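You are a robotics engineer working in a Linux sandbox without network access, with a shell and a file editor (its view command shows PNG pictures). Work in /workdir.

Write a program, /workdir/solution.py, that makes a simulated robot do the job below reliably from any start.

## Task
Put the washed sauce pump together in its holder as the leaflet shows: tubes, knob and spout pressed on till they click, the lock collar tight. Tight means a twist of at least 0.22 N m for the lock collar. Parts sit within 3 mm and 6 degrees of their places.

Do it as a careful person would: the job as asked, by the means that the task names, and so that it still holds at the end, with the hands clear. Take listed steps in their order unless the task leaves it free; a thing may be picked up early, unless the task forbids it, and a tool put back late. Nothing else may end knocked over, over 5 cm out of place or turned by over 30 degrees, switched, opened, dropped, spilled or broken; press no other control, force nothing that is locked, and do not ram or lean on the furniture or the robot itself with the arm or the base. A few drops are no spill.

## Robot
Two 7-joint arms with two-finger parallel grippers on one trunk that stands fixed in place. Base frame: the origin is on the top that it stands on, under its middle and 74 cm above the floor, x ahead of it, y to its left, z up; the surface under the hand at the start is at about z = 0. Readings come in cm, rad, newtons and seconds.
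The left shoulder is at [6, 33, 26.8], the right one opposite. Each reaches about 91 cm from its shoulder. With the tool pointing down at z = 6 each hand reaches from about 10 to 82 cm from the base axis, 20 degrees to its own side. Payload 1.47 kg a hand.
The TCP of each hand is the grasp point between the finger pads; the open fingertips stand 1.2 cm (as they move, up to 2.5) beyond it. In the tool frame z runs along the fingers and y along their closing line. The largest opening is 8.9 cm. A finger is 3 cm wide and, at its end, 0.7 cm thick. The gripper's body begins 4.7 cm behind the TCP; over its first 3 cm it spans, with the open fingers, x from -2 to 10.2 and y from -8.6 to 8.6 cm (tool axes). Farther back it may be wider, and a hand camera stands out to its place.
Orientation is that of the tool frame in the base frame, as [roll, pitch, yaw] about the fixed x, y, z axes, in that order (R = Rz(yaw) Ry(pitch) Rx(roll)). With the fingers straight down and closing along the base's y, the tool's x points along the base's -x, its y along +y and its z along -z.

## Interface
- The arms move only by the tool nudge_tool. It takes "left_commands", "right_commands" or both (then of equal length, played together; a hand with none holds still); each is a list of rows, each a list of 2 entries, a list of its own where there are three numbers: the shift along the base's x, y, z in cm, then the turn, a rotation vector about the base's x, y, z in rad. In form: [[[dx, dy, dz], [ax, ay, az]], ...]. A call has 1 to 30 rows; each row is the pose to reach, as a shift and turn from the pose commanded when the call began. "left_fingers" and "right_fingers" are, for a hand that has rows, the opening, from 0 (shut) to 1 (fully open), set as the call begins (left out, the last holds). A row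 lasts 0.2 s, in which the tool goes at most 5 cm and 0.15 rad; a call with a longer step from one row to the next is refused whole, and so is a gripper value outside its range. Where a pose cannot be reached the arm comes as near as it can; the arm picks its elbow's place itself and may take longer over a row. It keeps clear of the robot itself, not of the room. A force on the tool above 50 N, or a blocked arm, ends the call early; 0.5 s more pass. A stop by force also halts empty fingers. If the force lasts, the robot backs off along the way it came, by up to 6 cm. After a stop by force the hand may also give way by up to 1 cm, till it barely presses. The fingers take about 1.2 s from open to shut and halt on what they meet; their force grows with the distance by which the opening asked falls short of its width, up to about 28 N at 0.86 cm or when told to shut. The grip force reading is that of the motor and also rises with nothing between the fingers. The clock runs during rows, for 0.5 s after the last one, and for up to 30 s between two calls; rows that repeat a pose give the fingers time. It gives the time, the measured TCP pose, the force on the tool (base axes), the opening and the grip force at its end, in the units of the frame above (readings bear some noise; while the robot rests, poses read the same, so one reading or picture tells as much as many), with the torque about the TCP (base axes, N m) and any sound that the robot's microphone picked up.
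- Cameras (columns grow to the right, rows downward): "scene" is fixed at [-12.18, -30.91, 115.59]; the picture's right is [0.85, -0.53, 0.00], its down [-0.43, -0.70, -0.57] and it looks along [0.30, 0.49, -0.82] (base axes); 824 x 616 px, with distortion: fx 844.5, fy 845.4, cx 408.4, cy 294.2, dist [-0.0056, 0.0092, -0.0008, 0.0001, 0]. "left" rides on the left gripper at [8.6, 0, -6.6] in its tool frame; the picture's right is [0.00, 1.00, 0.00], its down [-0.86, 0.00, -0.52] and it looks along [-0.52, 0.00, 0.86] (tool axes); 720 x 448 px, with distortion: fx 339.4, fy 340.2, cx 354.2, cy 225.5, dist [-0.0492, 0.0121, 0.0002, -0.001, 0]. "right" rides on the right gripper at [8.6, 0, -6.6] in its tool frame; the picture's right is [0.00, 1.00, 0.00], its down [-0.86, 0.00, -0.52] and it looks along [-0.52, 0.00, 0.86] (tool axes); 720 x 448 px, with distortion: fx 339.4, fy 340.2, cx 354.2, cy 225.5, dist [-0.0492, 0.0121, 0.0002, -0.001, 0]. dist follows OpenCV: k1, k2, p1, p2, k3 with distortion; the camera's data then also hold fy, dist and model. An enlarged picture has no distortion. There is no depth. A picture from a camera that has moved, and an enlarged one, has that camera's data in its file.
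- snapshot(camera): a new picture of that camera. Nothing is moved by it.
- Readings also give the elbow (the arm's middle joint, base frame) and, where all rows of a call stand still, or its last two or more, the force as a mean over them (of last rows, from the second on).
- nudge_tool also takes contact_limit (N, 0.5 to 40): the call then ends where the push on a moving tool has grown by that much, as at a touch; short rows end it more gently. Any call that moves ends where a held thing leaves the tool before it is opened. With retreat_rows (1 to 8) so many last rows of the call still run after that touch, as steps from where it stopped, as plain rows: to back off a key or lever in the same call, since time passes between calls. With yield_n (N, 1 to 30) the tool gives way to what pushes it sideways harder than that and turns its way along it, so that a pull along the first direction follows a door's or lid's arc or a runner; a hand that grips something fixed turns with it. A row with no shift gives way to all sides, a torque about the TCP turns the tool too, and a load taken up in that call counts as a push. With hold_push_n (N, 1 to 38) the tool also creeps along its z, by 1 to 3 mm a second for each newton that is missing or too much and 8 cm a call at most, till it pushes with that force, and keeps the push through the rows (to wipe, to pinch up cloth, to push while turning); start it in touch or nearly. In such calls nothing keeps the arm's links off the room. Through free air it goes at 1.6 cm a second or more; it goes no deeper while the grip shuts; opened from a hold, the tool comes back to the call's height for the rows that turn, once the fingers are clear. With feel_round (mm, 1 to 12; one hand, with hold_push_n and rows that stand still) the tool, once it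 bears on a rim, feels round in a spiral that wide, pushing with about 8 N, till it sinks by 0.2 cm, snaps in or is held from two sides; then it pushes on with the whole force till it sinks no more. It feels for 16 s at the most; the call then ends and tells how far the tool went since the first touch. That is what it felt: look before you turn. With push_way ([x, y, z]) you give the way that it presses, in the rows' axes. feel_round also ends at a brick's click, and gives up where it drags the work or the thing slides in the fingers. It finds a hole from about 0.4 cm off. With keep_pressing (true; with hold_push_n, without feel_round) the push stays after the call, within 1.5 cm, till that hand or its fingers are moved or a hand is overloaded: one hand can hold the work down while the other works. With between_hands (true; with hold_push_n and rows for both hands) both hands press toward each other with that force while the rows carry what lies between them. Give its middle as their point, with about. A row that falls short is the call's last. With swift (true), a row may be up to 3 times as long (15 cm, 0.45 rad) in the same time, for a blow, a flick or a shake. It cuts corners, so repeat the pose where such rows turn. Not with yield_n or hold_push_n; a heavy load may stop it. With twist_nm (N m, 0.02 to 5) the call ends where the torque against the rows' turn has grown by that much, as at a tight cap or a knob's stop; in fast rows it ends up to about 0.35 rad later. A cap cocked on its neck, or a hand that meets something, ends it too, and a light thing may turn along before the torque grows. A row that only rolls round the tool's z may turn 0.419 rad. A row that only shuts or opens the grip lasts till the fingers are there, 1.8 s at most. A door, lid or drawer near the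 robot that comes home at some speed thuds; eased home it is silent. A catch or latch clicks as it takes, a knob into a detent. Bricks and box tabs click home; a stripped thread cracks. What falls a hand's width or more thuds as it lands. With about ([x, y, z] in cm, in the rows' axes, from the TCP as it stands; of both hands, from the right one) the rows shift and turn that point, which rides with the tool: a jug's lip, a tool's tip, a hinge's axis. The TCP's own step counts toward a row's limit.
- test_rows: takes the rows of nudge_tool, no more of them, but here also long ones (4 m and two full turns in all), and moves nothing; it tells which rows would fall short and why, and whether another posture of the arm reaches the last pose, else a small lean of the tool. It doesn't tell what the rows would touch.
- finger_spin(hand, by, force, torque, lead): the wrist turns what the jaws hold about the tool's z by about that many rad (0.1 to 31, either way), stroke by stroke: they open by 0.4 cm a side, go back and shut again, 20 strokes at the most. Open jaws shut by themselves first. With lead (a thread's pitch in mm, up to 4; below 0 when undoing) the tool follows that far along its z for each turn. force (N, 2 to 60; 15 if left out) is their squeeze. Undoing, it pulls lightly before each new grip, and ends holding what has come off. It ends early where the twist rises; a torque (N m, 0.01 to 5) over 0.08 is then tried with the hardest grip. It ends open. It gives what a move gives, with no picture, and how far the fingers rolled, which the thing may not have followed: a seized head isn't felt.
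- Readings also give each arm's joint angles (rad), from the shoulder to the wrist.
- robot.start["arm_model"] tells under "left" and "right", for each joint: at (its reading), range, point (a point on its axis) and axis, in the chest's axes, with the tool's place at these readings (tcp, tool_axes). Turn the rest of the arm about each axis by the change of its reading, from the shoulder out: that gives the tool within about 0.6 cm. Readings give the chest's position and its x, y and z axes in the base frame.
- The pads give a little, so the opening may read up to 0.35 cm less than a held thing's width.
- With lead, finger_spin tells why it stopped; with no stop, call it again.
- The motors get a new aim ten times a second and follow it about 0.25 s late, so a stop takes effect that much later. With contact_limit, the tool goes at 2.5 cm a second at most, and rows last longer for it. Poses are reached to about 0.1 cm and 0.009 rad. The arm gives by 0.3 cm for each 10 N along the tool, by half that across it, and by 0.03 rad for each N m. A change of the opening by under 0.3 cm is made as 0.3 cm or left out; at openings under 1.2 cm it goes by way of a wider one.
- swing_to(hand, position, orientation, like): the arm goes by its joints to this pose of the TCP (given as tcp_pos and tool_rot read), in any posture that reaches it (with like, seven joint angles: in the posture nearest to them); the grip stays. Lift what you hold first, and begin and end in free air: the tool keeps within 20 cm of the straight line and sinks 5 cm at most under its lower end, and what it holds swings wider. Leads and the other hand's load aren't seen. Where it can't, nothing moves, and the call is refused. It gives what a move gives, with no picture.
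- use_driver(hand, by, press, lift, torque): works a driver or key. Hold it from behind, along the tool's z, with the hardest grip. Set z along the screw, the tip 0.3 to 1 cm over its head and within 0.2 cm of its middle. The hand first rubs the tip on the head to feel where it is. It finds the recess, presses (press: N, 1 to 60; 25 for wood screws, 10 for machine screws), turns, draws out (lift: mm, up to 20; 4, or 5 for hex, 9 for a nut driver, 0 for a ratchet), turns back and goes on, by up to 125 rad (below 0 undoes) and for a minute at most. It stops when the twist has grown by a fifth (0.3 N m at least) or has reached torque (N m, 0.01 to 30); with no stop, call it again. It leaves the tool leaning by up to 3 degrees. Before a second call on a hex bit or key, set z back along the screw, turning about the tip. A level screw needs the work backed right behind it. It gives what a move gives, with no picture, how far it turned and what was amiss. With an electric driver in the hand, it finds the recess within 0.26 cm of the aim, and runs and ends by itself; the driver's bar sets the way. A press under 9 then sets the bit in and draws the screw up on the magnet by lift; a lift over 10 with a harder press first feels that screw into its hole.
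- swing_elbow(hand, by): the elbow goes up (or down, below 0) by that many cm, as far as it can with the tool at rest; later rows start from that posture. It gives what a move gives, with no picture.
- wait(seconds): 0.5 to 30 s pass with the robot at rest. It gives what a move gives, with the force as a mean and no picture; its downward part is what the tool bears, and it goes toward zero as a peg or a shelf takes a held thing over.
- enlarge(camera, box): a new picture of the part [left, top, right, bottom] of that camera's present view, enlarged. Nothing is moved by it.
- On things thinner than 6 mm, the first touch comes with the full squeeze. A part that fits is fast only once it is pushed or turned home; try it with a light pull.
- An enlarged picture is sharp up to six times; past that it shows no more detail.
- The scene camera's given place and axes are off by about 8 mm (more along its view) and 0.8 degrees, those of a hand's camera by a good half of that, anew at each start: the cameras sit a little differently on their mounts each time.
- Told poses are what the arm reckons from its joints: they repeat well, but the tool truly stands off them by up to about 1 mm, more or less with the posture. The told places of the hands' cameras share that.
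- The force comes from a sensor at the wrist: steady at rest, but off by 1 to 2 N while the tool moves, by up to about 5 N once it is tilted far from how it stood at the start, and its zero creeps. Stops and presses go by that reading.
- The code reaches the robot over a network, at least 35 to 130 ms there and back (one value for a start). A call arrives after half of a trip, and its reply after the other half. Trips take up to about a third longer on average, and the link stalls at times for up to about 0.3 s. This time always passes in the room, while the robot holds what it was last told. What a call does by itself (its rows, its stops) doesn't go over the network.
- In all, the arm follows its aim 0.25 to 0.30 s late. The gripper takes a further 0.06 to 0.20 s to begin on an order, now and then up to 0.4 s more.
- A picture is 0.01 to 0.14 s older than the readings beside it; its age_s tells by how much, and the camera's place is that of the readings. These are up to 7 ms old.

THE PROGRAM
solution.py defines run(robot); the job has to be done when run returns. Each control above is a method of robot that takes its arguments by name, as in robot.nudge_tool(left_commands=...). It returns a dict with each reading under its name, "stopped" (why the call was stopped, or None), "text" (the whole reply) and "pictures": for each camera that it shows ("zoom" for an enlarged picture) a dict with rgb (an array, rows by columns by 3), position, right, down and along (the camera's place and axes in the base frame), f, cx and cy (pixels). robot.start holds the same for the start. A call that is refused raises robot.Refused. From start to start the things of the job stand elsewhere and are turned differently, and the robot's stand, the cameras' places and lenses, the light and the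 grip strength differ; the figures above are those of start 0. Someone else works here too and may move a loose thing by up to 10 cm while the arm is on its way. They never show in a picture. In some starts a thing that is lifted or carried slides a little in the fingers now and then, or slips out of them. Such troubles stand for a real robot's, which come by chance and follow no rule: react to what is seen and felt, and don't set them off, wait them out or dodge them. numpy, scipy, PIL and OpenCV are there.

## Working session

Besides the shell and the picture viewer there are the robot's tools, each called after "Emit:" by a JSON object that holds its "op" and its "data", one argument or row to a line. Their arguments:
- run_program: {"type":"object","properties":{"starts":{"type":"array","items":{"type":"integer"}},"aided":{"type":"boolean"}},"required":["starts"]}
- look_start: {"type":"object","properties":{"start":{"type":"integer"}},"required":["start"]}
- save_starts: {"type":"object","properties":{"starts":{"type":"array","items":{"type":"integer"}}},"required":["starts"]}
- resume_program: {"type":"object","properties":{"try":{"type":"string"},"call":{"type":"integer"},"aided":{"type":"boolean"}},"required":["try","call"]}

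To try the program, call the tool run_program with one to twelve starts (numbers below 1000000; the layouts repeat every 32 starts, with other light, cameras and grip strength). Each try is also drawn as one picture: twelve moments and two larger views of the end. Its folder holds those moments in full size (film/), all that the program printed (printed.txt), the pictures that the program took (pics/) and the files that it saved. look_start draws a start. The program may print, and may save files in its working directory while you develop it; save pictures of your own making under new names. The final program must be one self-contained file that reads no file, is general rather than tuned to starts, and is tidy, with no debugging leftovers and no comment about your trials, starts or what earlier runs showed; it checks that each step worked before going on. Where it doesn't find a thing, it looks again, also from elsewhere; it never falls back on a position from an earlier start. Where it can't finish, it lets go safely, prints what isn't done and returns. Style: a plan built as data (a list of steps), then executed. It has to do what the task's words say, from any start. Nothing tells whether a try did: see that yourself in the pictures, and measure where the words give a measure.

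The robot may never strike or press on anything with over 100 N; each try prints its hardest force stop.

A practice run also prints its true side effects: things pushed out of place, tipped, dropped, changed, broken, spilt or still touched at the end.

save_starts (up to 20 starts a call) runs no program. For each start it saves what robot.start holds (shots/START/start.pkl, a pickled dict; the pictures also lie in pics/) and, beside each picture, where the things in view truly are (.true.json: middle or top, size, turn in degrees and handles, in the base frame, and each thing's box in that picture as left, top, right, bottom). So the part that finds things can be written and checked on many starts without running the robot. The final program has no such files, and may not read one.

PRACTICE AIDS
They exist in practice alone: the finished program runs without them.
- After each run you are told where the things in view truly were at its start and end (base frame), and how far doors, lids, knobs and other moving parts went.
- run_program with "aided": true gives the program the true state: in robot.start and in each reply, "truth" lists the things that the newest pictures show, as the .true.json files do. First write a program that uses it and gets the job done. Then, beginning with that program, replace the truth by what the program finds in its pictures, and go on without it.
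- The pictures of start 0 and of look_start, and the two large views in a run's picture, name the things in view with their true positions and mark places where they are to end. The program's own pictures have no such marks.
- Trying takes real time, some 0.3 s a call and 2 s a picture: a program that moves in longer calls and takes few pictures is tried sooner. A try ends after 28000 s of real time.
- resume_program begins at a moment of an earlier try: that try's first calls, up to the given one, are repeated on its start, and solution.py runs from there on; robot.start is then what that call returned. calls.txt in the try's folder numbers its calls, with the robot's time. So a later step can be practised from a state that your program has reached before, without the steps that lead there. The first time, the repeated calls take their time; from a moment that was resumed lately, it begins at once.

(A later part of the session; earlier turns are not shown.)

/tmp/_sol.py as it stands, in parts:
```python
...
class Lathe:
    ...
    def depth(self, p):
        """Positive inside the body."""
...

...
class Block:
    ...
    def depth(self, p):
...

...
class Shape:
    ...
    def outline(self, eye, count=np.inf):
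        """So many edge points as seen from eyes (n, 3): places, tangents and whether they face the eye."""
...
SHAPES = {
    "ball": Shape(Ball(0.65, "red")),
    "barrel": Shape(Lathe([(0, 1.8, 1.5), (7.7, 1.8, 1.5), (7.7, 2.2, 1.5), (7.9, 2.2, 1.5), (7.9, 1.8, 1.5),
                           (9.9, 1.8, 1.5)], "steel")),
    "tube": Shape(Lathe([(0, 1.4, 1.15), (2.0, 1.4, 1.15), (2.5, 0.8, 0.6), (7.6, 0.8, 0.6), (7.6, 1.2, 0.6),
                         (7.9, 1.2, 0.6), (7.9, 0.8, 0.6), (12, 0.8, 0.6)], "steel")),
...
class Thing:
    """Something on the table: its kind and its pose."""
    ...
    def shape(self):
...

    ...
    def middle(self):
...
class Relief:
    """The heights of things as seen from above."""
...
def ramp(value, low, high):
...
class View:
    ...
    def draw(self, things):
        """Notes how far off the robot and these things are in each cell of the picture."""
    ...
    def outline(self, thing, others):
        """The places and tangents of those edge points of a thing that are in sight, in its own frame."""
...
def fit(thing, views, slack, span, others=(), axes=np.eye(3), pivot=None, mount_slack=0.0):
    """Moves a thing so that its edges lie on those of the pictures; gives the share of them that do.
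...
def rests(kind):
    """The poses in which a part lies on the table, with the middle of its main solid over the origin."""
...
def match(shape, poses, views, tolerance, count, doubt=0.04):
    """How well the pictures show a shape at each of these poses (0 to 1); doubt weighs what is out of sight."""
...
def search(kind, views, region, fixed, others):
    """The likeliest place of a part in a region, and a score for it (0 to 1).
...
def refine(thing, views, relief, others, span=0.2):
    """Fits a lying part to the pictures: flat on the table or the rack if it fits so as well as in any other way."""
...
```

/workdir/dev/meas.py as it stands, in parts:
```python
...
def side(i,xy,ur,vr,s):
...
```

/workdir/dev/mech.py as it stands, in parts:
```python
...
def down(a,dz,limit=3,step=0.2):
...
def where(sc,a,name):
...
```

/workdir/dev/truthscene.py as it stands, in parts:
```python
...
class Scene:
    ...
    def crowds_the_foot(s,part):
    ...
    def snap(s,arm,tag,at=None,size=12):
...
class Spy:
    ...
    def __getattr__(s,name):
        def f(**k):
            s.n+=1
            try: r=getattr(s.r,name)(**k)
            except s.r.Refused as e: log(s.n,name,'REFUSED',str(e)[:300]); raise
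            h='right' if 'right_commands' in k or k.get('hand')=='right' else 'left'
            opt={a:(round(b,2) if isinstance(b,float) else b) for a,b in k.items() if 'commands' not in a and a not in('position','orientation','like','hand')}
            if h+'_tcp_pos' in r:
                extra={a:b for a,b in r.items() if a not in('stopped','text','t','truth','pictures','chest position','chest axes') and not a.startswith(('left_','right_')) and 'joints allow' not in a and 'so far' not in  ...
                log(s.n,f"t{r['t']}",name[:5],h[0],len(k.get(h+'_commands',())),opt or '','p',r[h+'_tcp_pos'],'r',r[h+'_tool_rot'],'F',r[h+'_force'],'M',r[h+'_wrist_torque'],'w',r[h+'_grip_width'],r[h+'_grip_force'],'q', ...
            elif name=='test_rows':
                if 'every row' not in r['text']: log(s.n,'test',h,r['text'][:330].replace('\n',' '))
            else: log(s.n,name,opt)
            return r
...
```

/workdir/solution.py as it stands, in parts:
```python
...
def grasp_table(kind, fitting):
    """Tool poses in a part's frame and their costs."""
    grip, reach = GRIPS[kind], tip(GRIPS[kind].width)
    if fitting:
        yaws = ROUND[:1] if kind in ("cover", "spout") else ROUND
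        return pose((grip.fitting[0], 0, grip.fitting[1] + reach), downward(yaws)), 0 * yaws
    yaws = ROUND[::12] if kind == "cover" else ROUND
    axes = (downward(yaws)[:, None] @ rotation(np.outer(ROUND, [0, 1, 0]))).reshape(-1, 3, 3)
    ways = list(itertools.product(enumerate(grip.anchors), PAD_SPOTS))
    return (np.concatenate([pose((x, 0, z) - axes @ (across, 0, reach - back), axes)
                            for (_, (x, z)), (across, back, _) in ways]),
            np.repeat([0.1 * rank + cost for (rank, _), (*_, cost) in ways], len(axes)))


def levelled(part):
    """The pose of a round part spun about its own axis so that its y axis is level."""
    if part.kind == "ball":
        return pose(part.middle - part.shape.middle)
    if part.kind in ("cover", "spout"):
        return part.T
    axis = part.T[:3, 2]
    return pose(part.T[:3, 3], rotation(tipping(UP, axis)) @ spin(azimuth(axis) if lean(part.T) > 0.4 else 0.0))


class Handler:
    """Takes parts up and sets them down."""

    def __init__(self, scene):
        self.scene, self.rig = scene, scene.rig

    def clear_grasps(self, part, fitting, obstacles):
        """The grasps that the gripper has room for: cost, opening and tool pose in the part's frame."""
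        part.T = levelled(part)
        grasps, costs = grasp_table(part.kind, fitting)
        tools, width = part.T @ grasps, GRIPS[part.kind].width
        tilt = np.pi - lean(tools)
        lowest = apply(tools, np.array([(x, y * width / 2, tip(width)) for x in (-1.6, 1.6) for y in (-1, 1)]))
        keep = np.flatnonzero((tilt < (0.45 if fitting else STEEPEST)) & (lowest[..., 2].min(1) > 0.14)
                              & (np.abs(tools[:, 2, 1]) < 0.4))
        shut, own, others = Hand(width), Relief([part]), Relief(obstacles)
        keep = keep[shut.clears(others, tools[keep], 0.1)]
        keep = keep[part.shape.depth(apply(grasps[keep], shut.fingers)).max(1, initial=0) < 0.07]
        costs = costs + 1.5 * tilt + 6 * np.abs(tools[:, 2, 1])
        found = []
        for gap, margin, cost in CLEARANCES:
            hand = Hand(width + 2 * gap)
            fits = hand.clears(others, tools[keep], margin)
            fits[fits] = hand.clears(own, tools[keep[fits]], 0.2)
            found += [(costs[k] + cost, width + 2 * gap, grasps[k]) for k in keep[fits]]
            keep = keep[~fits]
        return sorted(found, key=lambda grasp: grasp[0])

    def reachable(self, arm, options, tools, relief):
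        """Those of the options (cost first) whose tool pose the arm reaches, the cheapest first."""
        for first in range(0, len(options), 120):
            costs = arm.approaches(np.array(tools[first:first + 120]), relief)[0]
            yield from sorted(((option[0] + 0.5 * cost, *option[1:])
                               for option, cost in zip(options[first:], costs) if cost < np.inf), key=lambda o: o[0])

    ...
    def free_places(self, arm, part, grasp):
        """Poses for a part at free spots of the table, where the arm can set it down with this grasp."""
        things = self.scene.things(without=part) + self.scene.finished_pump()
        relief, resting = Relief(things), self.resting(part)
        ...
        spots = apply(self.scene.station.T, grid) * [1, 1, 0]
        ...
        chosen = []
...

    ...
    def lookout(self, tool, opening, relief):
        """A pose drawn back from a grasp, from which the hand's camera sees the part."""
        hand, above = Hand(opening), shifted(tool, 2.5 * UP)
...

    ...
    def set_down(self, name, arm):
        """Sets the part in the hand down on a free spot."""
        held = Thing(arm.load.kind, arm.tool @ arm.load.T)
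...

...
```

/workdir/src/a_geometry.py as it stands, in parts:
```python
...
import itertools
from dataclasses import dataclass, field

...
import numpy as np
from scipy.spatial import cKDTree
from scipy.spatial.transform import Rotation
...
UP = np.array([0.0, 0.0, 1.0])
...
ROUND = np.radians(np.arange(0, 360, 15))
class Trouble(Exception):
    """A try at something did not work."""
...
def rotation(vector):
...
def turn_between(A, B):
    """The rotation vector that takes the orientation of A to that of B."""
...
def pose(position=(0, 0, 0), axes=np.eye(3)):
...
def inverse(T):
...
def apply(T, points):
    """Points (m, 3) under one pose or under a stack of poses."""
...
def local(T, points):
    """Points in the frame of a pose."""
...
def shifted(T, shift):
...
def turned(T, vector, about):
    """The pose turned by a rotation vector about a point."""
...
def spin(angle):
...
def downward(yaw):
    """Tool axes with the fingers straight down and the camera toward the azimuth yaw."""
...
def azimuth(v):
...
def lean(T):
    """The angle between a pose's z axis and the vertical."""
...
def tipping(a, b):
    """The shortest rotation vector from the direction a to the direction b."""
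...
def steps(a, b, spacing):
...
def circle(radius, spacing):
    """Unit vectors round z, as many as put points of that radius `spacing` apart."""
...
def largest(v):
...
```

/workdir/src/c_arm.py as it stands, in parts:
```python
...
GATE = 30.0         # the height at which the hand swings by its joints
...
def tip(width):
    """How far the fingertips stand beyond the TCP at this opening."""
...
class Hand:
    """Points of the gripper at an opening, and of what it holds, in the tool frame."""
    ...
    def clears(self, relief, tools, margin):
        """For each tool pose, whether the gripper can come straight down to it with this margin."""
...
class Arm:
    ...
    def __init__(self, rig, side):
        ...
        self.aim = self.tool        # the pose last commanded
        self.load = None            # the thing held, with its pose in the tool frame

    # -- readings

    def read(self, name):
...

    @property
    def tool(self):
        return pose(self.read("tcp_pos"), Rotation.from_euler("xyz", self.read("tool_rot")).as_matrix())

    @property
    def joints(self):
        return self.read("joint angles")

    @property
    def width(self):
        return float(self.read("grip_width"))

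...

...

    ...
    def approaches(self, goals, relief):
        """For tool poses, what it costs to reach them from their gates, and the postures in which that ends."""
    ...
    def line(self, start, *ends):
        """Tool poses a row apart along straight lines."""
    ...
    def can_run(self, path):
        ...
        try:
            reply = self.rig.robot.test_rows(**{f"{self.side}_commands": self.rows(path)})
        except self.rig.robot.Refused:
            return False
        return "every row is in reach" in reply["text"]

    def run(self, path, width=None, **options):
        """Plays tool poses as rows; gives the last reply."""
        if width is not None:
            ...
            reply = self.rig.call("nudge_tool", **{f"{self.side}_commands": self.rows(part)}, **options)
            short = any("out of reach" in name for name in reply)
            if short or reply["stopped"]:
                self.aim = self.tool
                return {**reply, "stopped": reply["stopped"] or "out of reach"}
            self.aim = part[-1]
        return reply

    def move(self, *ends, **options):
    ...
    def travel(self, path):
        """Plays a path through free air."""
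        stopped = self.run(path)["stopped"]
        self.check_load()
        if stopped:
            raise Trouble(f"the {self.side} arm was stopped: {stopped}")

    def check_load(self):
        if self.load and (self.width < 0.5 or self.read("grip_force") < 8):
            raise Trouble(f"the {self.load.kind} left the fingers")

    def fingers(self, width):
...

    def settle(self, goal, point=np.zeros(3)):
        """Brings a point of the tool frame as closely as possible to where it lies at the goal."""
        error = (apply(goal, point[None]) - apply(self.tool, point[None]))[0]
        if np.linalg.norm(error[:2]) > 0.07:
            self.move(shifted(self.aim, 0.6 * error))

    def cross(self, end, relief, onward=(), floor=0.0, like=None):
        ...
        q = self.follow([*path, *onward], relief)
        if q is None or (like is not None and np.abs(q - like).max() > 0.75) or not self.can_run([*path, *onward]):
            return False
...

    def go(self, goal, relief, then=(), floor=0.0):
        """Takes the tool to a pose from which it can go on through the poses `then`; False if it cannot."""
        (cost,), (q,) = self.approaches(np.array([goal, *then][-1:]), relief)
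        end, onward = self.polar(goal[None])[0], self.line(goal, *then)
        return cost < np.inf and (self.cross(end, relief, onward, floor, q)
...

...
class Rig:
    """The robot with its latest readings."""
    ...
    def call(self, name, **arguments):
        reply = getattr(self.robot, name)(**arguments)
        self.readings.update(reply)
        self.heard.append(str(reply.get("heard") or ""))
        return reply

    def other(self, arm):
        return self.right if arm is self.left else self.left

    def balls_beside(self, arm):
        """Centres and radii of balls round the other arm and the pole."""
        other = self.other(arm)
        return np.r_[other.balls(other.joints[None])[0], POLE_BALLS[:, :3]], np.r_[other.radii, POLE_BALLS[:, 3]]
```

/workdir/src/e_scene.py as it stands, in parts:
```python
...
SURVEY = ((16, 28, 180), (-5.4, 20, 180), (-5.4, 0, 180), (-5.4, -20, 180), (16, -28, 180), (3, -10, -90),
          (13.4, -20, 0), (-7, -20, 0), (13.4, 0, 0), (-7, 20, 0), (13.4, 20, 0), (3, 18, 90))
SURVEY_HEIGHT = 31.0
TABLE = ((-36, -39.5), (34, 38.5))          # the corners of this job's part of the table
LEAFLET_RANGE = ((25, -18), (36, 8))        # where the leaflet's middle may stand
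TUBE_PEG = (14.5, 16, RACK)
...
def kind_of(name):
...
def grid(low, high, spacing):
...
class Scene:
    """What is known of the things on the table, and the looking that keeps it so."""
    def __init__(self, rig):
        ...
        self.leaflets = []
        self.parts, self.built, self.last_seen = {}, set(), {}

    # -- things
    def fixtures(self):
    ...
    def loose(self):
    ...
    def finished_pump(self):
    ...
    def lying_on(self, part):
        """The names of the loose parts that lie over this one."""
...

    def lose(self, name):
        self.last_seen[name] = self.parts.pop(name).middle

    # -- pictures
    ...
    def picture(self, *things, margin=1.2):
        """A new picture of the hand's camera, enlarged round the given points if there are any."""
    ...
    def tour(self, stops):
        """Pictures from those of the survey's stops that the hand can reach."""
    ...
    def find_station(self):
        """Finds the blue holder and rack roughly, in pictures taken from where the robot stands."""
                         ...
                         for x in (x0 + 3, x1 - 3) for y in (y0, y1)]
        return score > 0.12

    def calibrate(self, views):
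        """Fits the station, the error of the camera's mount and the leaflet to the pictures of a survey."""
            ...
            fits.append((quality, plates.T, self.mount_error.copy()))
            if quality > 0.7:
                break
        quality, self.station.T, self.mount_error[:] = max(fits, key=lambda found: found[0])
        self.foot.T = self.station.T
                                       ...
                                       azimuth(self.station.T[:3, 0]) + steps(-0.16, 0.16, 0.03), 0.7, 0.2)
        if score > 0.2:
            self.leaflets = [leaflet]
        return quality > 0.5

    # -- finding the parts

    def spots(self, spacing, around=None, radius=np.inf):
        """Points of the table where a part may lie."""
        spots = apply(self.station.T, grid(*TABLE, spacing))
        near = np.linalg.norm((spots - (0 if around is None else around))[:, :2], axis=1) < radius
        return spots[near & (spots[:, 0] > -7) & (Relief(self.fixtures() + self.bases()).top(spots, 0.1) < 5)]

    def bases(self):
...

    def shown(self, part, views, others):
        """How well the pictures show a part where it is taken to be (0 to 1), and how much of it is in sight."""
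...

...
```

View /workdir/dev/m0.png

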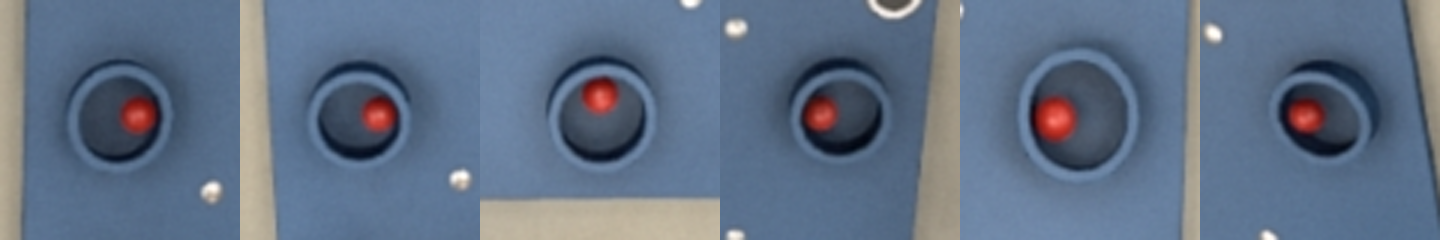

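```bash
cd /workdir && python - <<'E'
p='src/c_arm.py'; s=open(p).read()
def rep(a,b):
    global s
    assert s.count(a)==1,(a,s.count(a)); s=s.replace(a,b)
rep('''        self.load = None            # the thing held, with its pose in the tool frame
''','''        self.load = None            # the thing held, with its pose in the tool frame
        self.load_width = 0.0
''')
rep('''    @property
    def hand(self):''','''    @property
    def held(self):
        """The thing in the hand, with its pose in the base frame."""
        return Thing(self.load.kind, self.tool @ self.load.T)

    @property
    def load_gone(self):
        return self.load is not None and self.width < self.load_width - 0.35

    @property
    def hand(self):''')
rep('''        try:
            reply = self.rig.robot.test_rows(**{f"{self.side}_commands": self.rows(path)})
        except self.rig.robot.Refused:
            return False
        return "every row is in reach" in reply["text"]
''','''        try:
            reply = self.rig.robot.test_rows(**{f"{self.side}_commands": self.rows(path)})
        except self.rig.robot.Refused:
            return False
        return "every row is in reach" in reply["text"]
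''')
rep('''            short = any("out of reach" in name for name in reply)
            if short or reply["stopped"]:
                self.aim = self.tool
                return {**reply, "stopped": reply["stopped"] or "out of reach"}
            self.aim = part[-1]
        return reply
''','''            stopped = reply["stopped"] or (any("out of reach" in name for name in reply) and "out of reach")
            self.aim = self.tool if stopped else part[-1]
            self.check_load()
            if stopped:
                return stopped
        return None
''')
rep('''"""Plays tool poses as rows; gives the last reply."""''','''"""Plays tool poses as rows; gives the reason if they were stopped."""''')
rep('''        stopped = self.run(path)["stopped"]
        self.check_load()
        if stopped:
''','''        stopped = self.run(path)
        if stopped:
''')
rep('''        if self.load and (self.width < 0.5 or self.read("grip_force") < 8):
''','''        if self.load_gone:
''')
rep('''        error = (apply(goal, point[None]) - apply(self.tool, point[None]))[0]
        if np.linalg.norm(error[:2]) > 0.07:
            self.move(shifted(self.aim, 0.6 * error))
''','''        for _ in range(3):
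            error = (apply(goal, point[None]) - apply(self.tool, point[None]))[0]
            if np.linalg.norm(error[:2]) < within:
                return
            self.move(shifted(self.aim, 0.55 * error))

    def sink(self, goal, stride, limit):
        """Goes to a pose in short rows, up to a touch; gives the reason if it was stopped."""
        return self.run(list(pose(steps(self.aim[:3, 3], goal[:3, 3], stride)[1:], goal[:3, :3])), contact_limit=limit)

    def rise(self, height):
        self.travel(self.line(self.aim, shifted(self.aim, height * UP)))
''')
rep("def settle(self, goal, point=np.zeros(3)):","def settle(self, goal, point=np.zeros(3), within=0.08):")
rep("np.abs(q - like).max() > 0.75)","np.abs(q - like).max() > (1.5 if self.load else 0.75))")
rep('''        except self.rig.robot.Refused:
            return False
        self.aim = self.tool if reply["stopped"] else goal''','''        except Trouble:
            return False
        self.aim = self.tool if reply["stopped"] else goal''')
rep('''        reply = getattr(self.robot, name)(**arguments)
''','''        try:
            reply = getattr(self.robot, name)(**arguments)
        except self.robot.Refused as refusal:
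            raise Trouble(f"{name} was refused: {refusal}") from None
''')
rep('''    def other(self, arm):
        return self.right if arm is self.left else self.left

''','')
rep("        other = self.other(arm)\n","        other = self.right if arm is self.left else self.left\n")
open(p,'w').write(s)

p='src/e_scene.py'; s=open(p).read()
rep('''SURVEY_HEIGHT = 31.0
''','''SECOND_SURVEY = ((24, 32, 180), (4, 34, 135), (-14, 30, 180), (-14, 8, 135), (-14, -12, 180), (0, -32, -135),
                 (20, -34, -135), (22, -26, -45), (4, -32, 0), (-14, -10, -45), (8, 10, 45), (20, 30, 45))
SURVEY_HEIGHT = 31.0
''')
rep('''        self.parts, self.built, self.last_seen = {}, set(), {}
''','''        self.parts, self.built = {}, set()
        self.stale = False          # whether something may have moved since the last survey
''')
rep('''    def lose(self, name):
        self.last_seen[name] = self.parts.pop(name).middle
''','''    def crowds_the_foot(self, part):
        """Whether a part lies on the foot, or stands where the hand has to go."""
        x, y, z = np.abs(local(self.foot.T, part.points(0.5))).T
        return np.any(((x < 7.5) & (y < 9) & (z > 3.8)) | ((x < 3) & (y < 5.5)))

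    def lose(self, name):
        self.parts.pop(name, None)
        self.built.discard(name)
        self.stale = True
''')
rep("        return score > 0.12\n","        return score > 0.04\n")
rep('''            if quality > 0.7:
                break
''','')
rep("        return quality > 0.5\n","        return quality > 0.62\n")
rep("        if score > 0.2:\n","        if score > 0.1:\n")
s=s[:s.index("    def shown(self")]+'''    def shown(self, part, views):
        """How well the pictures show a part where it is taken to be (0 to 1), and how much of it is in sight."""
        others = self.things(without=part)
        sight = sum(len(view.outline(part, others)[0]) for view in views) / part.shape.edge_count
        for view in views:
            view.draw(others)
        quality = fit(Thing(part.kind, part.T), views, np.zeros(6), 0.05, others)
        return (quality + match(part.shape, part.T[None], views, 0.06, 400)[0]) / 2, sight

    def take_stock(self, views):
        """Forgets the parts that a survey does not show where they were, and looks for all that are missing."""
        for name in self.loose():
            score, sight = self.shown(self.parts[name], views)
            if sight > 0.4 and score < WANTED[name]:
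                self.lose(name)
        tube = Thing("tube", self.station.T @ pose(TUBE_PEG))
        if "tube" not in self.parts and fit(tube, views, [0.2, 0.2, 0, 0.02, 0.02, 0], 0.2, self.fixtures()) > 0.45:
            self.parts["tube"] = tube
        for name in (name for name in WANTED if name not in self.parts):
            fixed = self.fixtures() + self.bases() + [self.parts[built] for built in self.built if built != "cover"]
            part, score = search(kind_of(name), views, self.spots, fixed, list(self.parts.values()))
            if score > WANTED[name]:
                self.parts[name] = part
        self.stale = False

    def look_closely(self, name):
        """Brings a loose part's pose up to date from a new picture."""
        part = self.parts[name]
        view, others = self.picture(part.points(1.0)), self.things(without=part)
        refine(part, [view], Relief(others), others, span=0.3)
        score, sight = self.shown(part, [view])
        if sight > 0.08 and score < 0.8 * WANTED[name]:
            self.lose(name)
            raise Trouble(f"the {part.kind} is not where it was")

    def measure_load(self, view, slack):
        """Fits the thing in the hand to a picture; slack is in tool axes.  False if the picture does not bear it out."""
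        load, grip = self.arm.load, apply(view.tool, (tip(self.arm.width) - 0.6) * UP[None])[0]
        held = Thing(load.kind, view.tool @ load.T)
        quality = fit(held, [view], slack, max(slack[:3]), self.things(), view.tool[:3, :3], grip)
        if quality > 0.35:
            load.T = inverse(view.tool) @ held.T
        return quality > 0.35
'''
rep('''    def spots(self, spacing, around=None, radius=np.inf):''','''    def spots(self, spacing):''')
rep('''        near = np.linalg.norm((spots - (0 if around is None else around))[:, :2], axis=1) < radius
        return spots[near & (spots[:, 0] > -7)''','''        return spots[(spots[:, 0] > -7)''')
open(p,'w').write(s)
E
cat > src/f_handling.py <<'E'


# ---------------------------------------------------------------- taking and setting down

@dataclass
class Grip:
    """How a part is held: its width there, the point (x, z) at the fingertips when it is built in,
    and the points that may lie between the pads when it is only moved."""
    width: float
    fitting: tuple
    anchors: tuple


GRIPS = {
    "ball": Grip(1.3, (0, 0.25), ((0, 0.65),)),
    "barrel": Grip(3.6, (0, 8.0), ((0, 9.2), (0, 5.0), (0, 4.0))),
    "tube": Grip(1.6, (0, 8.0), ((0, 9.8), (0, 5.0))),
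    "spring": Grip(2.5, (0, 3.2), ((0, 3.3), (0, 2.25))),
    "plunger": Grip(1.0, (0, 7.2), ((0, 7.5), (0, 5.5), (0, 4.0))),
    "cover": Grip(5.6, (2, 0.2), ((0, 0.6), (2, 0.6), (-2, 0.6), (4, 0.6), (-4, 0.6))),
    "collar": Grip(4.7, (0, 0.5), ((0, 1.1),)),
    "ring": Grip(2.6, (0, 0.25), ((0, 0.8),)),
    "knob": Grip(3.8, (0, 1.1), ((0, 2.0),)),
    "spout": Grip(2.8, (0, 0.9), ((0, 2.0),)),
}
KEYED = ("cover", "spout")          # the parts that are not round
TWO_ENDED = ("spring", "ring")      # the parts that have no top and bottom
# Where on the pad an anchor may lie (across, back from the tip), and what that costs.
PAD_SPOTS = ((0, 1.2, 0), (0, 0.7, 0.2), (0, 0.4, 0.4), (0.7, 0.7, 0.6), (-0.7, 0.7, 0.6), (0.8, 0.4, 1.0),
             (-0.8, 0.4, 1.0), (1.2, 0.3, 2.0), (-1.2, 0.3, 2.0))
# How far each finger opens, the margin round the gripper, and what that costs.
CLEARANCES = ((1.0, 1.2, 0), (0.9, 0.6, 0.4), (0.6, 0.4, 1.0), (0.35, 0.2, 2.5))
STEEPEST = np.radians(64)
SQUEEZE = 1.0       # so far under a part's width the fingers are told to shut
EMPTY_FLOOR = 12.0  # the empty hand crosses the table no lower than this


def end_for_end(kind):
    return turned(pose(), [0, np.pi, 0], SHAPES[kind].middle)


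def grasp_table(kind, fitting):
    """Tool poses in a part's frame and their costs."""
    grip, reach = GRIPS[kind], tip(GRIPS[kind].width)
    if fitting:
        yaws = ROUND[:1] if kind in KEYED else ROUND
        return pose((grip.fitting[0], 0, grip.fitting[1] + reach), downward(yaws)), 0 * yaws
    yaws = ROUND[::12] if kind == "cover" else ROUND
    axes = (downward(yaws)[:, None] @ rotation(np.outer(ROUND, [0, 1, 0]))).reshape(-1, 3, 3)
    ways = list(itertools.product(enumerate(grip.anchors), PAD_SPOTS))
    grasps = np.concatenate([pose((x, 0, z) - axes @ (across, 0, reach - back), axes)
                             for (_, (x, z)), (across, back, _) in ways])
    costs = np.repeat([0.1 * rank + cost for (rank, _), (*_, cost) in ways], len(axes))
    if kind in TWO_ENDED:
        return np.r_[grasps, end_for_end(kind) @ grasps], np.r_[costs, costs]
    return grasps, costs


def levelled(part):
    """The pose of a round part spun about its own axis so that its y axis is level."""
    if part.kind == "ball":
        return pose(part.middle - part.shape.middle)
    if part.kind in KEYED:
        return part.T
    T = part.T @ end_for_end(part.kind) if part.kind in TWO_ENDED and lean(part.T) > 2 else part.T
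    axis = T[:3, 2]
    return pose(T[:3, 3], rotation(tipping(UP, axis)) @ spin(azimuth(axis) if 0.4 < lean(T) < 2.7 else 0.0))


def over_table(tools, hand, height=0.14):
    """For tool poses, whether the gripper is steep enough and stays over the table."""
    lowest = [(tools[..., 2, :3] @ points[ConvexHull(points).vertices].T).min(-1) + tools[..., 2, 3]
              for points in (hand.fingers, hand.body)]
    return ((np.pi - lean(tools) < STEEPEST) & (np.abs(tools[..., 2, 1]) < 0.4)
            & (lowest[0] > height) & (lowest[1] > 0.8))


def landings(kind, grasps):
    """For grasps, the best way to set the part down, upright if that can be: its cost and its pose at the origin."""
    ways = rests(kind)
    costs = np.where(lean(ways) < 0.1, 0, 3 + 3 * lean(ways))
    if kind in TWO_ENDED:
        ways, costs = np.r_[ways, ways @ end_for_end(kind)], np.r_[costs, costs]
    spins = np.pi / 2 - azimuth(grasps[:, :3, 1]) + [[0], [np.pi]]
    ways = (ways[:, None, None] @ pose(axes=spin(spins * (kind not in KEYED)))).reshape(2 * len(ways), -1, 4, 4)
    tools = ways @ grasps
    costs = np.where(over_table(tools, Hand(GRIPS[kind].width)),
                     np.repeat(costs, 2)[:, None] + 1.5 * (np.pi - lean(tools)), np.inf)
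    return costs.min(0), ways[costs.argmin(0), np.arange(len(grasps))]


class Handler:
    """Takes parts up and sets them down."""

    def __init__(self, scene):
        self.scene, self.arm = scene, scene.arm
        self.holding = None         # the name of the part in the hand

    # -- planning

    def clear_grasps(self, part, fitting, obstacles):
        """The grasps that the gripper has room for: cost, opening and tool pose in the part's frame."""
        part.T = levelled(part)
        grasps, costs = grasp_table(part.kind, fitting)
        tools, width = part.T @ grasps, GRIPS[part.kind].width
        shut, own, others = Hand(width), Relief([part]), Relief(obstacles)
        costs = costs + 1.5 * (np.pi - lean(tools)) + 6 * np.abs(tools[:, 2, 1])
        keep = np.flatnonzero(over_table(tools, shut))
        keep = keep[shut.clears(others, tools[keep], 0.1)]
        keep = keep[part.shape.depth(apply(grasps[keep], shut.fingers)).max(1, initial=0) < 0.07]
        if len(keep) and not fitting:
            costs[keep] += landings(part.kind, grasps[keep])[0]
            keep = keep[costs[keep] < np.inf]
        found = []
        for gap, margin, cost in CLEARANCES:
            hand = Hand(width + 2 * gap)
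            fits = hand.clears(others, tools[keep], margin)
            fits[fits] = hand.clears(own, tools[keep[fits]], 0.2)
            found += [(costs[k] + cost, width + 2 * gap, grasps[k]) for k in keep[fits]]
            keep = keep[~fits]
        return sorted(found, key=lambda grasp: grasp[0])

    def reachable(self, options, tools, relief):
        """Those of the options (cost first) whose tool pose the arm reaches, the cheapest first."""
        for first in range(0, len(options), 120):
            costs = self.arm.approaches(np.array(tools[first:first + 120]), relief)[0]
            yield from sorted(((option[0] + 0.5 * cost, *option[1:])
                               for option, cost in zip(options[first:], costs) if cost < np.inf), key=lambda o: o[0])

    def grasps(self, part, fitting, more_obstacles=()):
        obstacles = [*self.scene.things(without=part), *more_obstacles]
        options = self.clear_grasps(part, fitting, obstacles)
        return self.reachable(options, [part.T @ option[2] for option in options], Relief(obstacles + [part]))

    def free_places(self, part, grasp):
        """Poses for a part at free spots of the table, where the arm can set it down with this grasp."""
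        scene = self.scene
        things = scene.things(without=part) + scene.finished_pump() + scene.bases()
        relief, resting = Relief(things), landings(part.kind, grasp[None])[1][0]
        resting = shifted(resting, -Thing(part.kind, resting).middle * [1, 1, 0])
        radius = np.linalg.norm(Thing(part.kind, resting).points(1.0)[:, :2], axis=1).max()
        marks = grid((-17, -35), (17, 31), 1.5)
        marks = marks[largest(np.abs(marks) - [7.5, 9, 99]) > radius + 0.5]
        spots = apply(scene.station.T, marks)
        room = cKDTree(np.concatenate([thing.points(1.0)[:, :2] for thing in things])).query(spots[:, :2])[0] - radius
        out = np.linalg.norm((spots - self.arm.shoulder)[:, :2], axis=1)
        costs = (0.5 * (6 - room).clip(0) + 0.3 * (np.abs(out - 39) - 13).clip(0)
                 + 0.15 * (15 - np.linalg.norm(marks, axis=1)).clip(0)
                 + 0.01 * np.linalg.norm(spots - part.middle, axis=1))
        chosen = []
        for k in np.argsort(costs):
            if room[k] > 1.8 and len(chosen) < 12 and all(np.linalg.norm(spots[k] - spots[j]) > 3.5 for j in chosen):
                chosen.append(k)
        places = (pose(spots[chosen][:, None], spin(ROUND[::2])) @ resting).reshape(-1, 4, 4)
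        fits = Hand(GRIPS[part.kind].width + 1.6).clears(relief, places @ grasp, 0.8)
        options = list(zip(np.repeat(costs[chosen], len(ROUND[::2]))[fits], places[fits]))
        return (place for _, place in self.reachable(options, places[fits] @ grasp, relief))

    def lookout(self, tool, opening, relief):
        """A pose drawn back from a grasp, from which the hand's camera sees the part."""
        hand, above = Hand(opening), shifted(tool, 2.5 * UP)
        for rise in (0, 2, 4, 6):
            lookout = shifted(above, rise * UP - 4 * tool[:3, 2])
            way = pose(np.linspace(above[:3, 3], lookout[:3, 3], 8)[1:], tool[:3, :3])
            if hand.clears(relief, way, 0.2).all():
                return lookout
        return shifted(tool, 6.5 * UP)

    def is_handy(self, name):
        """Whether a part stands upright and can be taken as it is built in, even beside the finished pump."""
        scene, part = self.scene, self.scene.parts[name]
        if lean(levelled(part)) > 0.06 or scene.lying_on(part) or scene.crowds_the_foot(part):
            return False
        return next(self.grasps(part, True, scene.finished_pump()), (np.inf,))[0] < 2.6

    # -- moves

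    def approach(self, part, fitting):
        """Goes to the lookout of the best grasp that works; gives its opening and pose, or None."""
        relief = Relief(self.scene.things())
        grasps = ((opening, grasp) for _, opening, grasp in itertools.islice(self.grasps(part, fitting), 40)
                  if fitting or next(self.free_places(part, grasp), None) is not None)
        for opening, grasp in itertools.islice(grasps, 6):
            tool = part.T @ grasp
            if self.arm.go(self.lookout(tool, opening, relief), relief, [shifted(tool, 2.5 * UP), tool], EMPTY_FLOOR,
                           opening):
                return opening, grasp
        return None

    def take(self, name, fitting):
        """Takes a part up, as it is built in or to move it; False if there is no grasp for it."""
        arm, scene, part = self.arm, self.scene, self.scene.parts[name]
        found = self.approach(part, fitting)
        if not found:
            return False
        (opening, grasp), width = found, GRIPS[part.kind].width
        scene.look_closely(name)
        tool = part.T @ grasp
        if not arm.move(shifted(tool, 2.5 * UP), contact_limit=4):
            arm.settle(shifted(tool, 2.5 * UP))
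            arm.sink(tool, 0.4, 4)
        reached = np.linalg.norm(arm.tool[:3, 3] - tool[:3, 3]) < 0.3
        if reached:
            arm.fingers(width - SQUEEZE)
        if not reached or abs(arm.width - width) > 0.3:
            arm.fingers(opening)
            arm.rise(3)
            scene.lose(name)
            raise Trouble(f"the fingers did not {'shut on' if reached else 'reach'} the {part.kind}")
        held = inverse(arm.tool) @ part.T
        held[:3, :3] = rotation([1, 0, 1] * turn_between(held, inverse(grasp))) @ held[:3, :3]
        held[1, 3] = inverse(grasp)[1, 3]
        arm.load, arm.load_width, self.holding = Thing(part.kind, held), arm.width, name
        del scene.parts[name]
        if fitting:
            scene.measure_load(scene.picture(arm.held.points(1.0)), [0.3, 0.12, 0.02, 0.005, 0.01, 0.05])
        arm.rise(2.5)
        return True

    def let_go(self, gap):
        """Opens the fingers by so much a side."""
        arm, name = self.arm, self.holding
        self.scene.parts[name] = part = arm.held
        arm.load = self.holding = None
        arm.fingers(GRIPS[part.kind].width + 2 * gap)

    def set_down(self):
        """Sets the part in the hand down on a free spot."""
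        arm, scene, name = self.arm, self.scene, self.holding
        grasp, relief = inverse(arm.load.T), Relief(scene.things())
        for place in itertools.islice(self.free_places(arm.held, grasp), 8):
            if arm.go(shifted(place @ grasp, 1.5 * UP), relief, [place @ grasp]):
                break
        else:
            raise Trouble(f"no free place was found for the {arm.load.kind}")
        scene.measure_load(scene.picture(arm.held.points(1.0)), [0.15, 0.05, 0.3, 0.01, 0.08, 0.02])
        tool = place @ inverse(arm.load.T)
        arm.move(shifted(tool, 1.2 * UP))
        arm.sink(shifted(tool, -0.8 * UP), 0.2, 2.5)
        self.let_go(0.8)
        scene.parts[name].T = place
        arm.travel(arm.line(arm.aim, shifted(arm.aim, 2.5 * UP), self.lookout(arm.aim, arm.width, Relief(scene.things()))))
        scene.look_closely(name)

    def move_aside(self, name, waiting=()):
        """Moves a part to a free spot and stands it up there, or else moves something that lies in its way."""
        scene, part = self.scene, self.scene.parts[name]
        blockers = [other for other in scene.lying_on(part) if other not in waiting]
        if not blockers and self.take(name, False):
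            return self.set_down()
        own = cKDTree(part.points(0.5))
        apart = {other: own.query(scene.parts[other].points(0.5))[0].min() for other in scene.loose()
                 if other not in (name, *waiting)}
        blockers += sorted((other for other in apart if apart[other] < 6), key=apart.get)
        if not blockers:
            raise Trouble(f"no grasp was found for the {part.kind}")
        return self.move_aside(blockers[0], (*waiting, name))

    def locate(self, name):
        """Makes sure that the table is known and this part is found on it."""
        scene = self.scene
        if scene.stale:
            scene.take_stock(scene.tour(SURVEY))
        if name not in scene.parts and "cover" in scene.loose() and scene.parts["cover"].middle[2] > 0.6:
            self.move_aside("cover")
            scene.take_stock(scene.tour(SURVEY))
        if name not in scene.parts:
            scene.take_stock(scene.tour(SECOND_SURVEY))
        if name not in scene.parts:
            scene.stale = True
            raise Trouble(f"the {kind_of(name)} was not found")

    def make_handy(self, name):
        for _ in range(6):
            self.locate(name)
            if self.is_handy(name):
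                return
            self.move_aside(name)
        raise Trouble(f"the {kind_of(name)} could not be laid ready")

    def empty_hand(self):
        """After a trouble: notes a part that has left the fingers, or sets down one that is still in them."""
        arm = self.arm
        if arm.load_gone:
            self.scene.lose(self.holding)
            arm.load = self.holding = None
            arm.rise(3)
        elif arm.load:
            self.set_down()
E
cat > src/g_building.py <<'E'


# ---------------------------------------------------------------- building

PARKING = pose((12, -66, 38), downward(0.0))        # where the right hand waits
WORK_YAW = -np.pi / 2       # parts are built in with the hand's camera on this side of the station
TRIES = 6
# What is added to the aim (x, y in the station's frame) at each try to set a part on.
NUDGES = ((0, 0), (0, 0), (0, 0.1), (0, -0.1), (0.1, 0), (-0.1, 0), (0, 0.2), (0, -0.2))
STIFFNESS = 17.0            # N for each cm that the hand is told to go into what it presses on
STROKE = 0.9                # the hand turns the collar from so far on one side of WORK_YAW to the other
TIGHT, ENOUGH = 0.36, 0.26  # N m: the twist aimed at, and the least that is accepted


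@dataclass
class Step:
    """A step of the job.  Heights are those of the part over its seat."""
    part: str
    action: str             # the method of Builder that does it
    onto: tuple = ()        # what guides the part as it enters, and what guides it further down
    entry: float = 0.0      # the height at which it enters
    home: float = 0.3       # below this height it is on, and may be let go or pressed or screwed home
    peek: tuple = (0, 0)    # how far aside (tool x, y) it is held while its place is looked at


class Builder:
    """Carries out the steps of the plan."""

    def __init__(self, robot):
        self.rig = Rig(robot)
        self.arm, self.scene = self.rig.left, Scene(self.rig)
        self.handler = Handler(self.scene)
        self.free = np.zeros(3)     # the force reading with nothing touched

    def carry_out(self, step):
        """Tries a step until it has worked; False if it has not."""
        for _ in range(TRIES):
            try:
                self.handler.empty_hand()
                getattr(self, step.action)(step)
                return True
            except Trouble as trouble:
                print(f"{step.action} {step.part}: {trouble}")
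        return False

    def withdraw(self):
        """Lets go of anything that is still held, and lifts the hand clear."""
        arm = self.arm
        for action in (self.handler.empty_hand, self.put_down_here, lambda: arm.rise(max(1, GATE - arm.tool[2, 3]))):
            try:
                action()
            except Trouble as trouble:
                print(f"withdraw: {trouble}")

    def put_down_here(self):
        if self.arm.load and not self.arm.load_gone:
            self.arm.sink(shifted(self.arm.aim, -(self.arm.held.points(0.5)[:, 2].min() + 0.5) * UP), 0.3, 3)
            self.handler.let_go(0.8)
        self.arm.load = None

    # -- getting ready

    def survey(self, _):
        """Parks the right hand, and finds the holder, the rack, the leaflet and the parts."""
        scene, right = self.scene, self.rig.right
        found = scene.find_station()
        if np.linalg.norm(right.tool[:3, 3] - PARKING[:3, 3]) > 2:
            right.go(PARKING, Relief([Thing("leaflet", pose((50, y, 0))) for y in (-50, -10, 30, 70)]), floor=28)
        if not found:
            self.arm.go(turned(shifted(self.arm.aim, 2 * UP), 0.5 * UP, self.arm.aim[:3, 3]), Relief([]), floor=GATE)
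            raise Trouble("the holder was not seen")
        views = scene.tour(SURVEY)
        if len(views) < 4 or not scene.calibrate(views):
            raise Trouble("the holder does not fit the pictures")
        scene.take_stock(views)

    def lay_ready(self, step):
        self.handler.make_handy(step.part)

    # -- bringing a part to its place

    def height(self, step):
        return self.arm.held.T[2, 3] - self.scene.seat(step.part)[2, 3]

    def tool_for(self, step, height):
        """The tool pose at which the part in the hand stands upright so far over its seat."""
        seat, load = shifted(self.scene.seat(step.part), height * UP), self.arm.load
        if load.kind not in KEYED:
            seat[:3, :3] = self.scene.foot.T[:3, :3] @ spin(azimuth(downward(WORK_YAW) @ load.T[:3, 0]))
        return seat @ inverse(load.T)

    def guide(self, name, view):
        """Fits the foot or a part that is built in; gives how far aside from its place it stands at each height."""
        scene = self.scene
        thing = scene.foot if name == "foot" else scene.parts[name]
        others, top = [*scene.things(without=thing), self.arm.held], thing.shape.solids[-1].high[2]
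        pivot, slack, span = thing.T[:3, 3] + top * thing.T[:3, 2], [0.2, 0.2, 0.01, 0.004, 0.004, 0.01], 0.25
        if name == "plunger":
            pivot, slack, span = thing.T[:3, 3], [0.08, 0.08, 0.01, 0.04, 0.04, 0], 0.5
        before = thing.T
        if fit(thing, [view], slack, span, others, pivot=pivot) < 0.3:
            thing.T = before
        if name == "foot":
            thing.T = pose(thing.T[:3, 3] * [1, 1, 0], spin(azimuth(thing.T[:3, 0])))
            return lambda z: np.zeros(3)
        start, axis = thing.T[:3, 3], thing.T[:3, 2]
        return lambda z: (start + axis * (min(z - start[2], top)) - scene.seat(name)[:3, 3]) * [1, 1, 0]

    def line_up(self, step, nudge):
        """Brings the part to just over its place by a picture of both; gives the tool poses of its way down."""
        arm, scene = self.arm, self.scene
        over = self.tool_for(step, step.entry + 3)
        peek, mouth = shifted(over, over[:3, :2] @ step.peek), scene.seat(step.part)[:3, 3] + step.entry * UP
        if np.linalg.norm((arm.aim - over)[:2, 3]) < 1 and np.linalg.norm(turn_between(arm.aim, over)) < 0.2:
            arm.travel(arm.line(arm.aim, shifted(arm.aim, (over - arm.aim)[2, 3] * UP), peek))
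        elif not arm.go(peek, Relief(scene.things()), [over, self.tool_for(step, 0)]):
            raise Trouble("the arm found no way to the pump")
        view = scene.picture(arm.held.points(1.0), mouth + 2 * circle(2, 1) - 1.5 * UP)
        if not (scene.measure_load(view, [0.05, 0.03, 0.4, 0.005, 0.02, 0.02])
                or scene.measure_load(view, [0.5, 0.05, 0.8, 0.01, 0.15, 0.1])):
            raise Trouble(f"the {arm.load.kind} does not sit in the fingers as it should")
        guides, level = [self.guide(name, view) for name in step.onto], mouth[2] - step.entry
        nudge = scene.foot.T[:3, :2] @ nudge

        def way(height):
            share = ramp(height, step.entry / 2, max(step.entry - 0.8, step.entry / 2 + 0.1))
            aside = share * guides[0](level + height) + (1 - share) * guides[-1](level + height)
            return shifted(self.tool_for(step, height), aside + nudge)

        arm.travel(arm.line(arm.aim, way(step.entry + 2.5), way(step.entry + 0.6)))
        arm.settle(way(step.entry + 0.6), arm.load.T[:3, 3], within=0.04)
        self.free = arm.read("force")
        return way

    def push(self, limit, depth, stride):
        """Presses down bit by bit, giving way sideways, up to a force or a depth or a snap; True at a snap."""
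        arm, bottom = self.arm, self.arm.tool[2, 3] - depth
        for _ in range(int((limit / STIFFNESS + depth) / stride) + 4):
            force = arm.read("force") - self.free
            if force[2] > limit or arm.tool[2, 3] < bottom:
                break
            stopped = arm.run([shifted(arm.aim, 0.025 * force * [1, 1, 0] - stride * UP)] * 3)
            if "snap" in self.rig.heard[-1] or stopped:
                return "snap" in self.rig.heard[-1]
        return False

    def relax(self):
        """Takes the push off without moving what is held."""
        self.arm.move(shifted(self.arm.aim, (self.arm.tool - self.arm.aim)[:3, 3] + 0.03 * UP))

    def lower(self, step, way, end):
        """Lowers the part along its way to the height end or to where it rests; False if it stands on a rim."""
        arm, give = self.arm, (self.arm.aim - way(step.entry + 0.6))[:3, 3] * [0.5, 0.5, 0]
        for _ in range(5):
            rows = [shifted(way(height), give) for height in steps(self.height(step), end, 0.25)[1:]]
            if not arm.run(rows, contact_limit=3) or self.height(step) < step.home:
                return True
            touch, before = self.height(step), arm.aim
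            self.push(10, 0.25, 0.12)
            if self.height(step) < step.home:
                return True
            if self.height(step) > touch - 0.15:
                break
            give += (arm.aim - before)[:3, 3] * [1, 1, 0]
        return False

    def set_on(self, step, end=-0.5):
        """Takes the part and brings it down onto its place."""
        self.handler.make_handy(step.part)
        if not self.handler.take(step.part, True):
            self.handler.move_aside(step.part)
            raise Trouble("the arm found no way to the part")
        for nudge in NUDGES:
            way = self.line_up(step, nudge)
            try:
                if self.lower(step, way, end):
                    return
            except Trouble:
                if not self.arm.load_gone:
                    raise
                self.leave(step, 0.5)
                self.check(step)
                return
        self.arm.rise(step.entry + 3 - self.height(step))
        raise Trouble("it would not go on")

    def leave(self, step, gap):
        """Lets go of the part on its place, and lifts the hand to where it sees it."""
        arm, scene = self.arm, self.scene
        if arm.load:
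            self.handler.let_go(gap)
            scene.parts[step.part].T = scene.seat(step.part)
            scene.built.add(step.part)
        top = max(scene.parts[name].points(0.5)[:, 2].max() for name in scene.built)
        arm.rise(max(top + 4 - arm.aim[2, 3], 3))

    def check(self, step):
        """Makes sure by a picture that a part sits on its place."""
        scene, part = self.scene, self.scene.parts[step.part]
        view = scene.picture(part.points(1.0))
        seen = Thing(part.kind, part.T)
        quality = fit(seen, [view], [0.05, 0.05, 0.2, 0.01, 0.01, 0.05], 0.2, scene.things(without=part))
        self.note(step, view, seen, quality)

    def note(self, *what):
        pass

    # -- the ways to build a part in

    def drop_in(self, step):
        """Holds the part into its place as far as the fingers allow, and lets it go."""
        self.set_on(step, end=step.home - 0.1)
        self.leave(step, 0.5)
        self.check(step)

    def slide_on(self, step):
        self.set_on(step)
        self.leave(step, 0.6)
        self.check(step)

    def press_on(self, step):
        """Presses a tube home, with the fingertips bearing on its flange."""
        self.set_on(step)
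        if self.arm.load:
            snapped = self.push(47, 2.0, 0.2)
            self.relax()
            if not snapped:
                self.arm.rise(step.entry + 3 - self.height(step))
                raise Trouble("it did not click")
            self.leave(step, 0.7)
        self.check(step)

    def cap_on(self, step):
        """Sets a cap on, and presses it home with the shut fingers on its top."""
        arm, scene = self.arm, self.scene
        if step.part not in scene.built:
            self.set_on(step)
            place = arm.held.T[:3, 3]
            snapped = self.push(12, 0.6, 0.2)
            self.relax()
            self.leave(step, 0.7)
            scene.parts[step.part].T[:2, 3] = place[:2]
        else:
            snapped = False
        if not snapped:
            part = scene.parts[step.part]
            top = pose(part.T[:3, 3] + (part.shape.solids[0].high[2] + tip(0)) * UP,
                       scene.foot.T[:3, :3] @ downward(WORK_YAW))
            arm.fingers(0)
            arm.move(shifted(top, 1.2 * UP))
            arm.settle(shifted(top, 1.2 * UP))
            self.free = arm.read("force")
            arm.sink(shifted(top, -0.5 * UP), 0.2, 3)
            snapped = self.push(47, 1.0, 0.2)
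            arm.move(shifted(top, 4 * UP))
            arm.fingers(5)
            if not snapped:
                raise Trouble("it did not click")
        self.check(step)

    def screw_on(self, step):
        """Sets the collar on the thread and turns it, stroke by stroke, until it is tight."""
        arm, scene = self.arm, self.scene
        self.set_on(step)
        axis = arm.held.T[:3, 3] * [1, 1, 0]
        grip = pose(axis + (scene.seat(step.part)[2, 3] + 2.85) * UP, scene.foot.T[:3, :3] @ downward(WORK_YAW))
        zero = arm.read("wrist_torque")[2]
        self.push(2.5, 0.3, 0.1)
        self.turn(axis, STROKE, 0.05)
        self.handler.let_go(0.4)
        scene.parts[step.part].T = scene.seat(step.part)
        scene.built.add(step.part)
        for _ in range(20):
            arm.travel(arm.line(arm.aim, turned(grip, STROKE * UP, axis)))
            zero = arm.read("wrist_torque")[2]
            arm.fingers(GRIPS["collar"].width - SQUEEZE)
            tight = self.turn(axis, 2 * STROKE, 0.12) and self.tighten(axis, zero)
            arm.fingers(GRIPS["collar"].width + 0.8)
            if tight:
                break
        else:
            raise Trouble("it did not get tight")
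        self.leave(step, 0.4)
        self.check(step)

    def turn(self, axis, angle, drop):
        """Turns the hand clockwise about an upright axis; gives the reason if it was stopped."""
        arm = self.arm
        return arm.run([shifted(turned(arm.aim, -part * angle * UP, axis), -part * drop * UP)
                        for part in steps(0, 1, 0.09 / angle)[1:]], twist_nm=0.2)

    def tighten(self, axis, zero):
        """Turns on in small steps; True if the twist that is held reaches what is asked for."""
        arm, twists = self.arm, []
        for _ in range(14):
            arm.run([turned(arm.aim, -0.02 * UP, axis)] * 3)
            twists.append(arm.read("wrist_torque")[2] - zero)
            if twists[-1] > TIGHT:
                return True
        return np.median(twists[-5:]) > ENOUGH
E
cat > src/h_plan.py <<'E'


# ---------------------------------------------------------------- the job

PLAN = [
    Step("the table", "survey"),
    *(Step(name, "lay_ready") for name in ("cover", "barrel", "plunger", "spring", "ball 1", "ball 2", "tube", "collar",
                                           "ring 1", "ring 2", "knob", "spout")),
    Step("ball 1", "drop_in", onto=("foot",), entry=1.45, home=1.5),
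    Step("ball 2", "drop_in", onto=("foot",), entry=1.45, home=1.5),
    Step("barrel", "press_on", onto=("foot",), entry=1.5, home=1.2, peek=(-1.5, 0)),
    Step("tube", "press_on", onto=("foot",), entry=1.5, home=1.2, peek=(0, 3)),
    Step("spring", "drop_in", onto=("barrel",), entry=8.4, home=5.5),
    Step("plunger", "slide_on", onto=("barrel",), entry=3.9),
    Step("cover", "slide_on", onto=("tube", "barrel"), entry=8.1, peek=(-5, 0)),
    Step("collar", "screw_on", onto=("plunger", "barrel"), entry=7.2, home=0.8),
    Step("ring 1", "slide_on", onto=("plunger",), entry=5.5),
    Step("ring 2", "slide_on", onto=("plunger",), entry=4.3),
    Step("knob", "cap_on", onto=("plunger",), entry=1.15, home=0.7),
    Step("spout", "cap_on", onto=("tube",), entry=1.35, home=0.8, peek=(0, 3.5)),
]


def run(robot):
    builder = Builder(robot)
    for number, step in enumerate(PLAN):
        if not builder.carry_out(step):
            print("not done:", ", ".join(left.part for left in PLAN[number:] if left.onto))
            break
    else:
        print("the pump is put together")
    builder.withdraw()
E
python - <<'E'
p='/workdir/src/a_geometry.py'; s=open(p).read()
s=s.replace("from scipy.spatial import cKDTree","from scipy.spatial import ConvexHull, cKDTree").replace("dataclass, field","dataclass")
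open(p,'w').write(s)
p='/workdir/src/c_arm.py'; s=open(p).read()
def rep(a,b):
    global s
    assert s.count(a)==1,(a,s.count(a)); s=s.replace(a,b)
rep('''    def go(self, goal, relief, then=(), floor=0.0):
        """Takes the tool to a pose from which it can go on through the poses `then`; False if it cannot."""
        (cost,), (q,) = self.approaches(np.array([goal, *then][-1:]), relief)
''','''    def go(self, goal, relief, then=(), floor=0.0, opening=None):
        """Takes the tool to a pose from which it can go on through the poses `then`; False if it cannot."""
        (cost,), (q,) = self.approaches(np.array([goal, *then][-1:]), relief)
        if opening is not None and abs(opening - self.width) > 0.2:
            self.rise(max(0.1, floor + 2.5 - self.aim[2, 3]))
            self.fingers(opening)
''')
open(p,'w').write(s)
E
```

```text
(no output)
```

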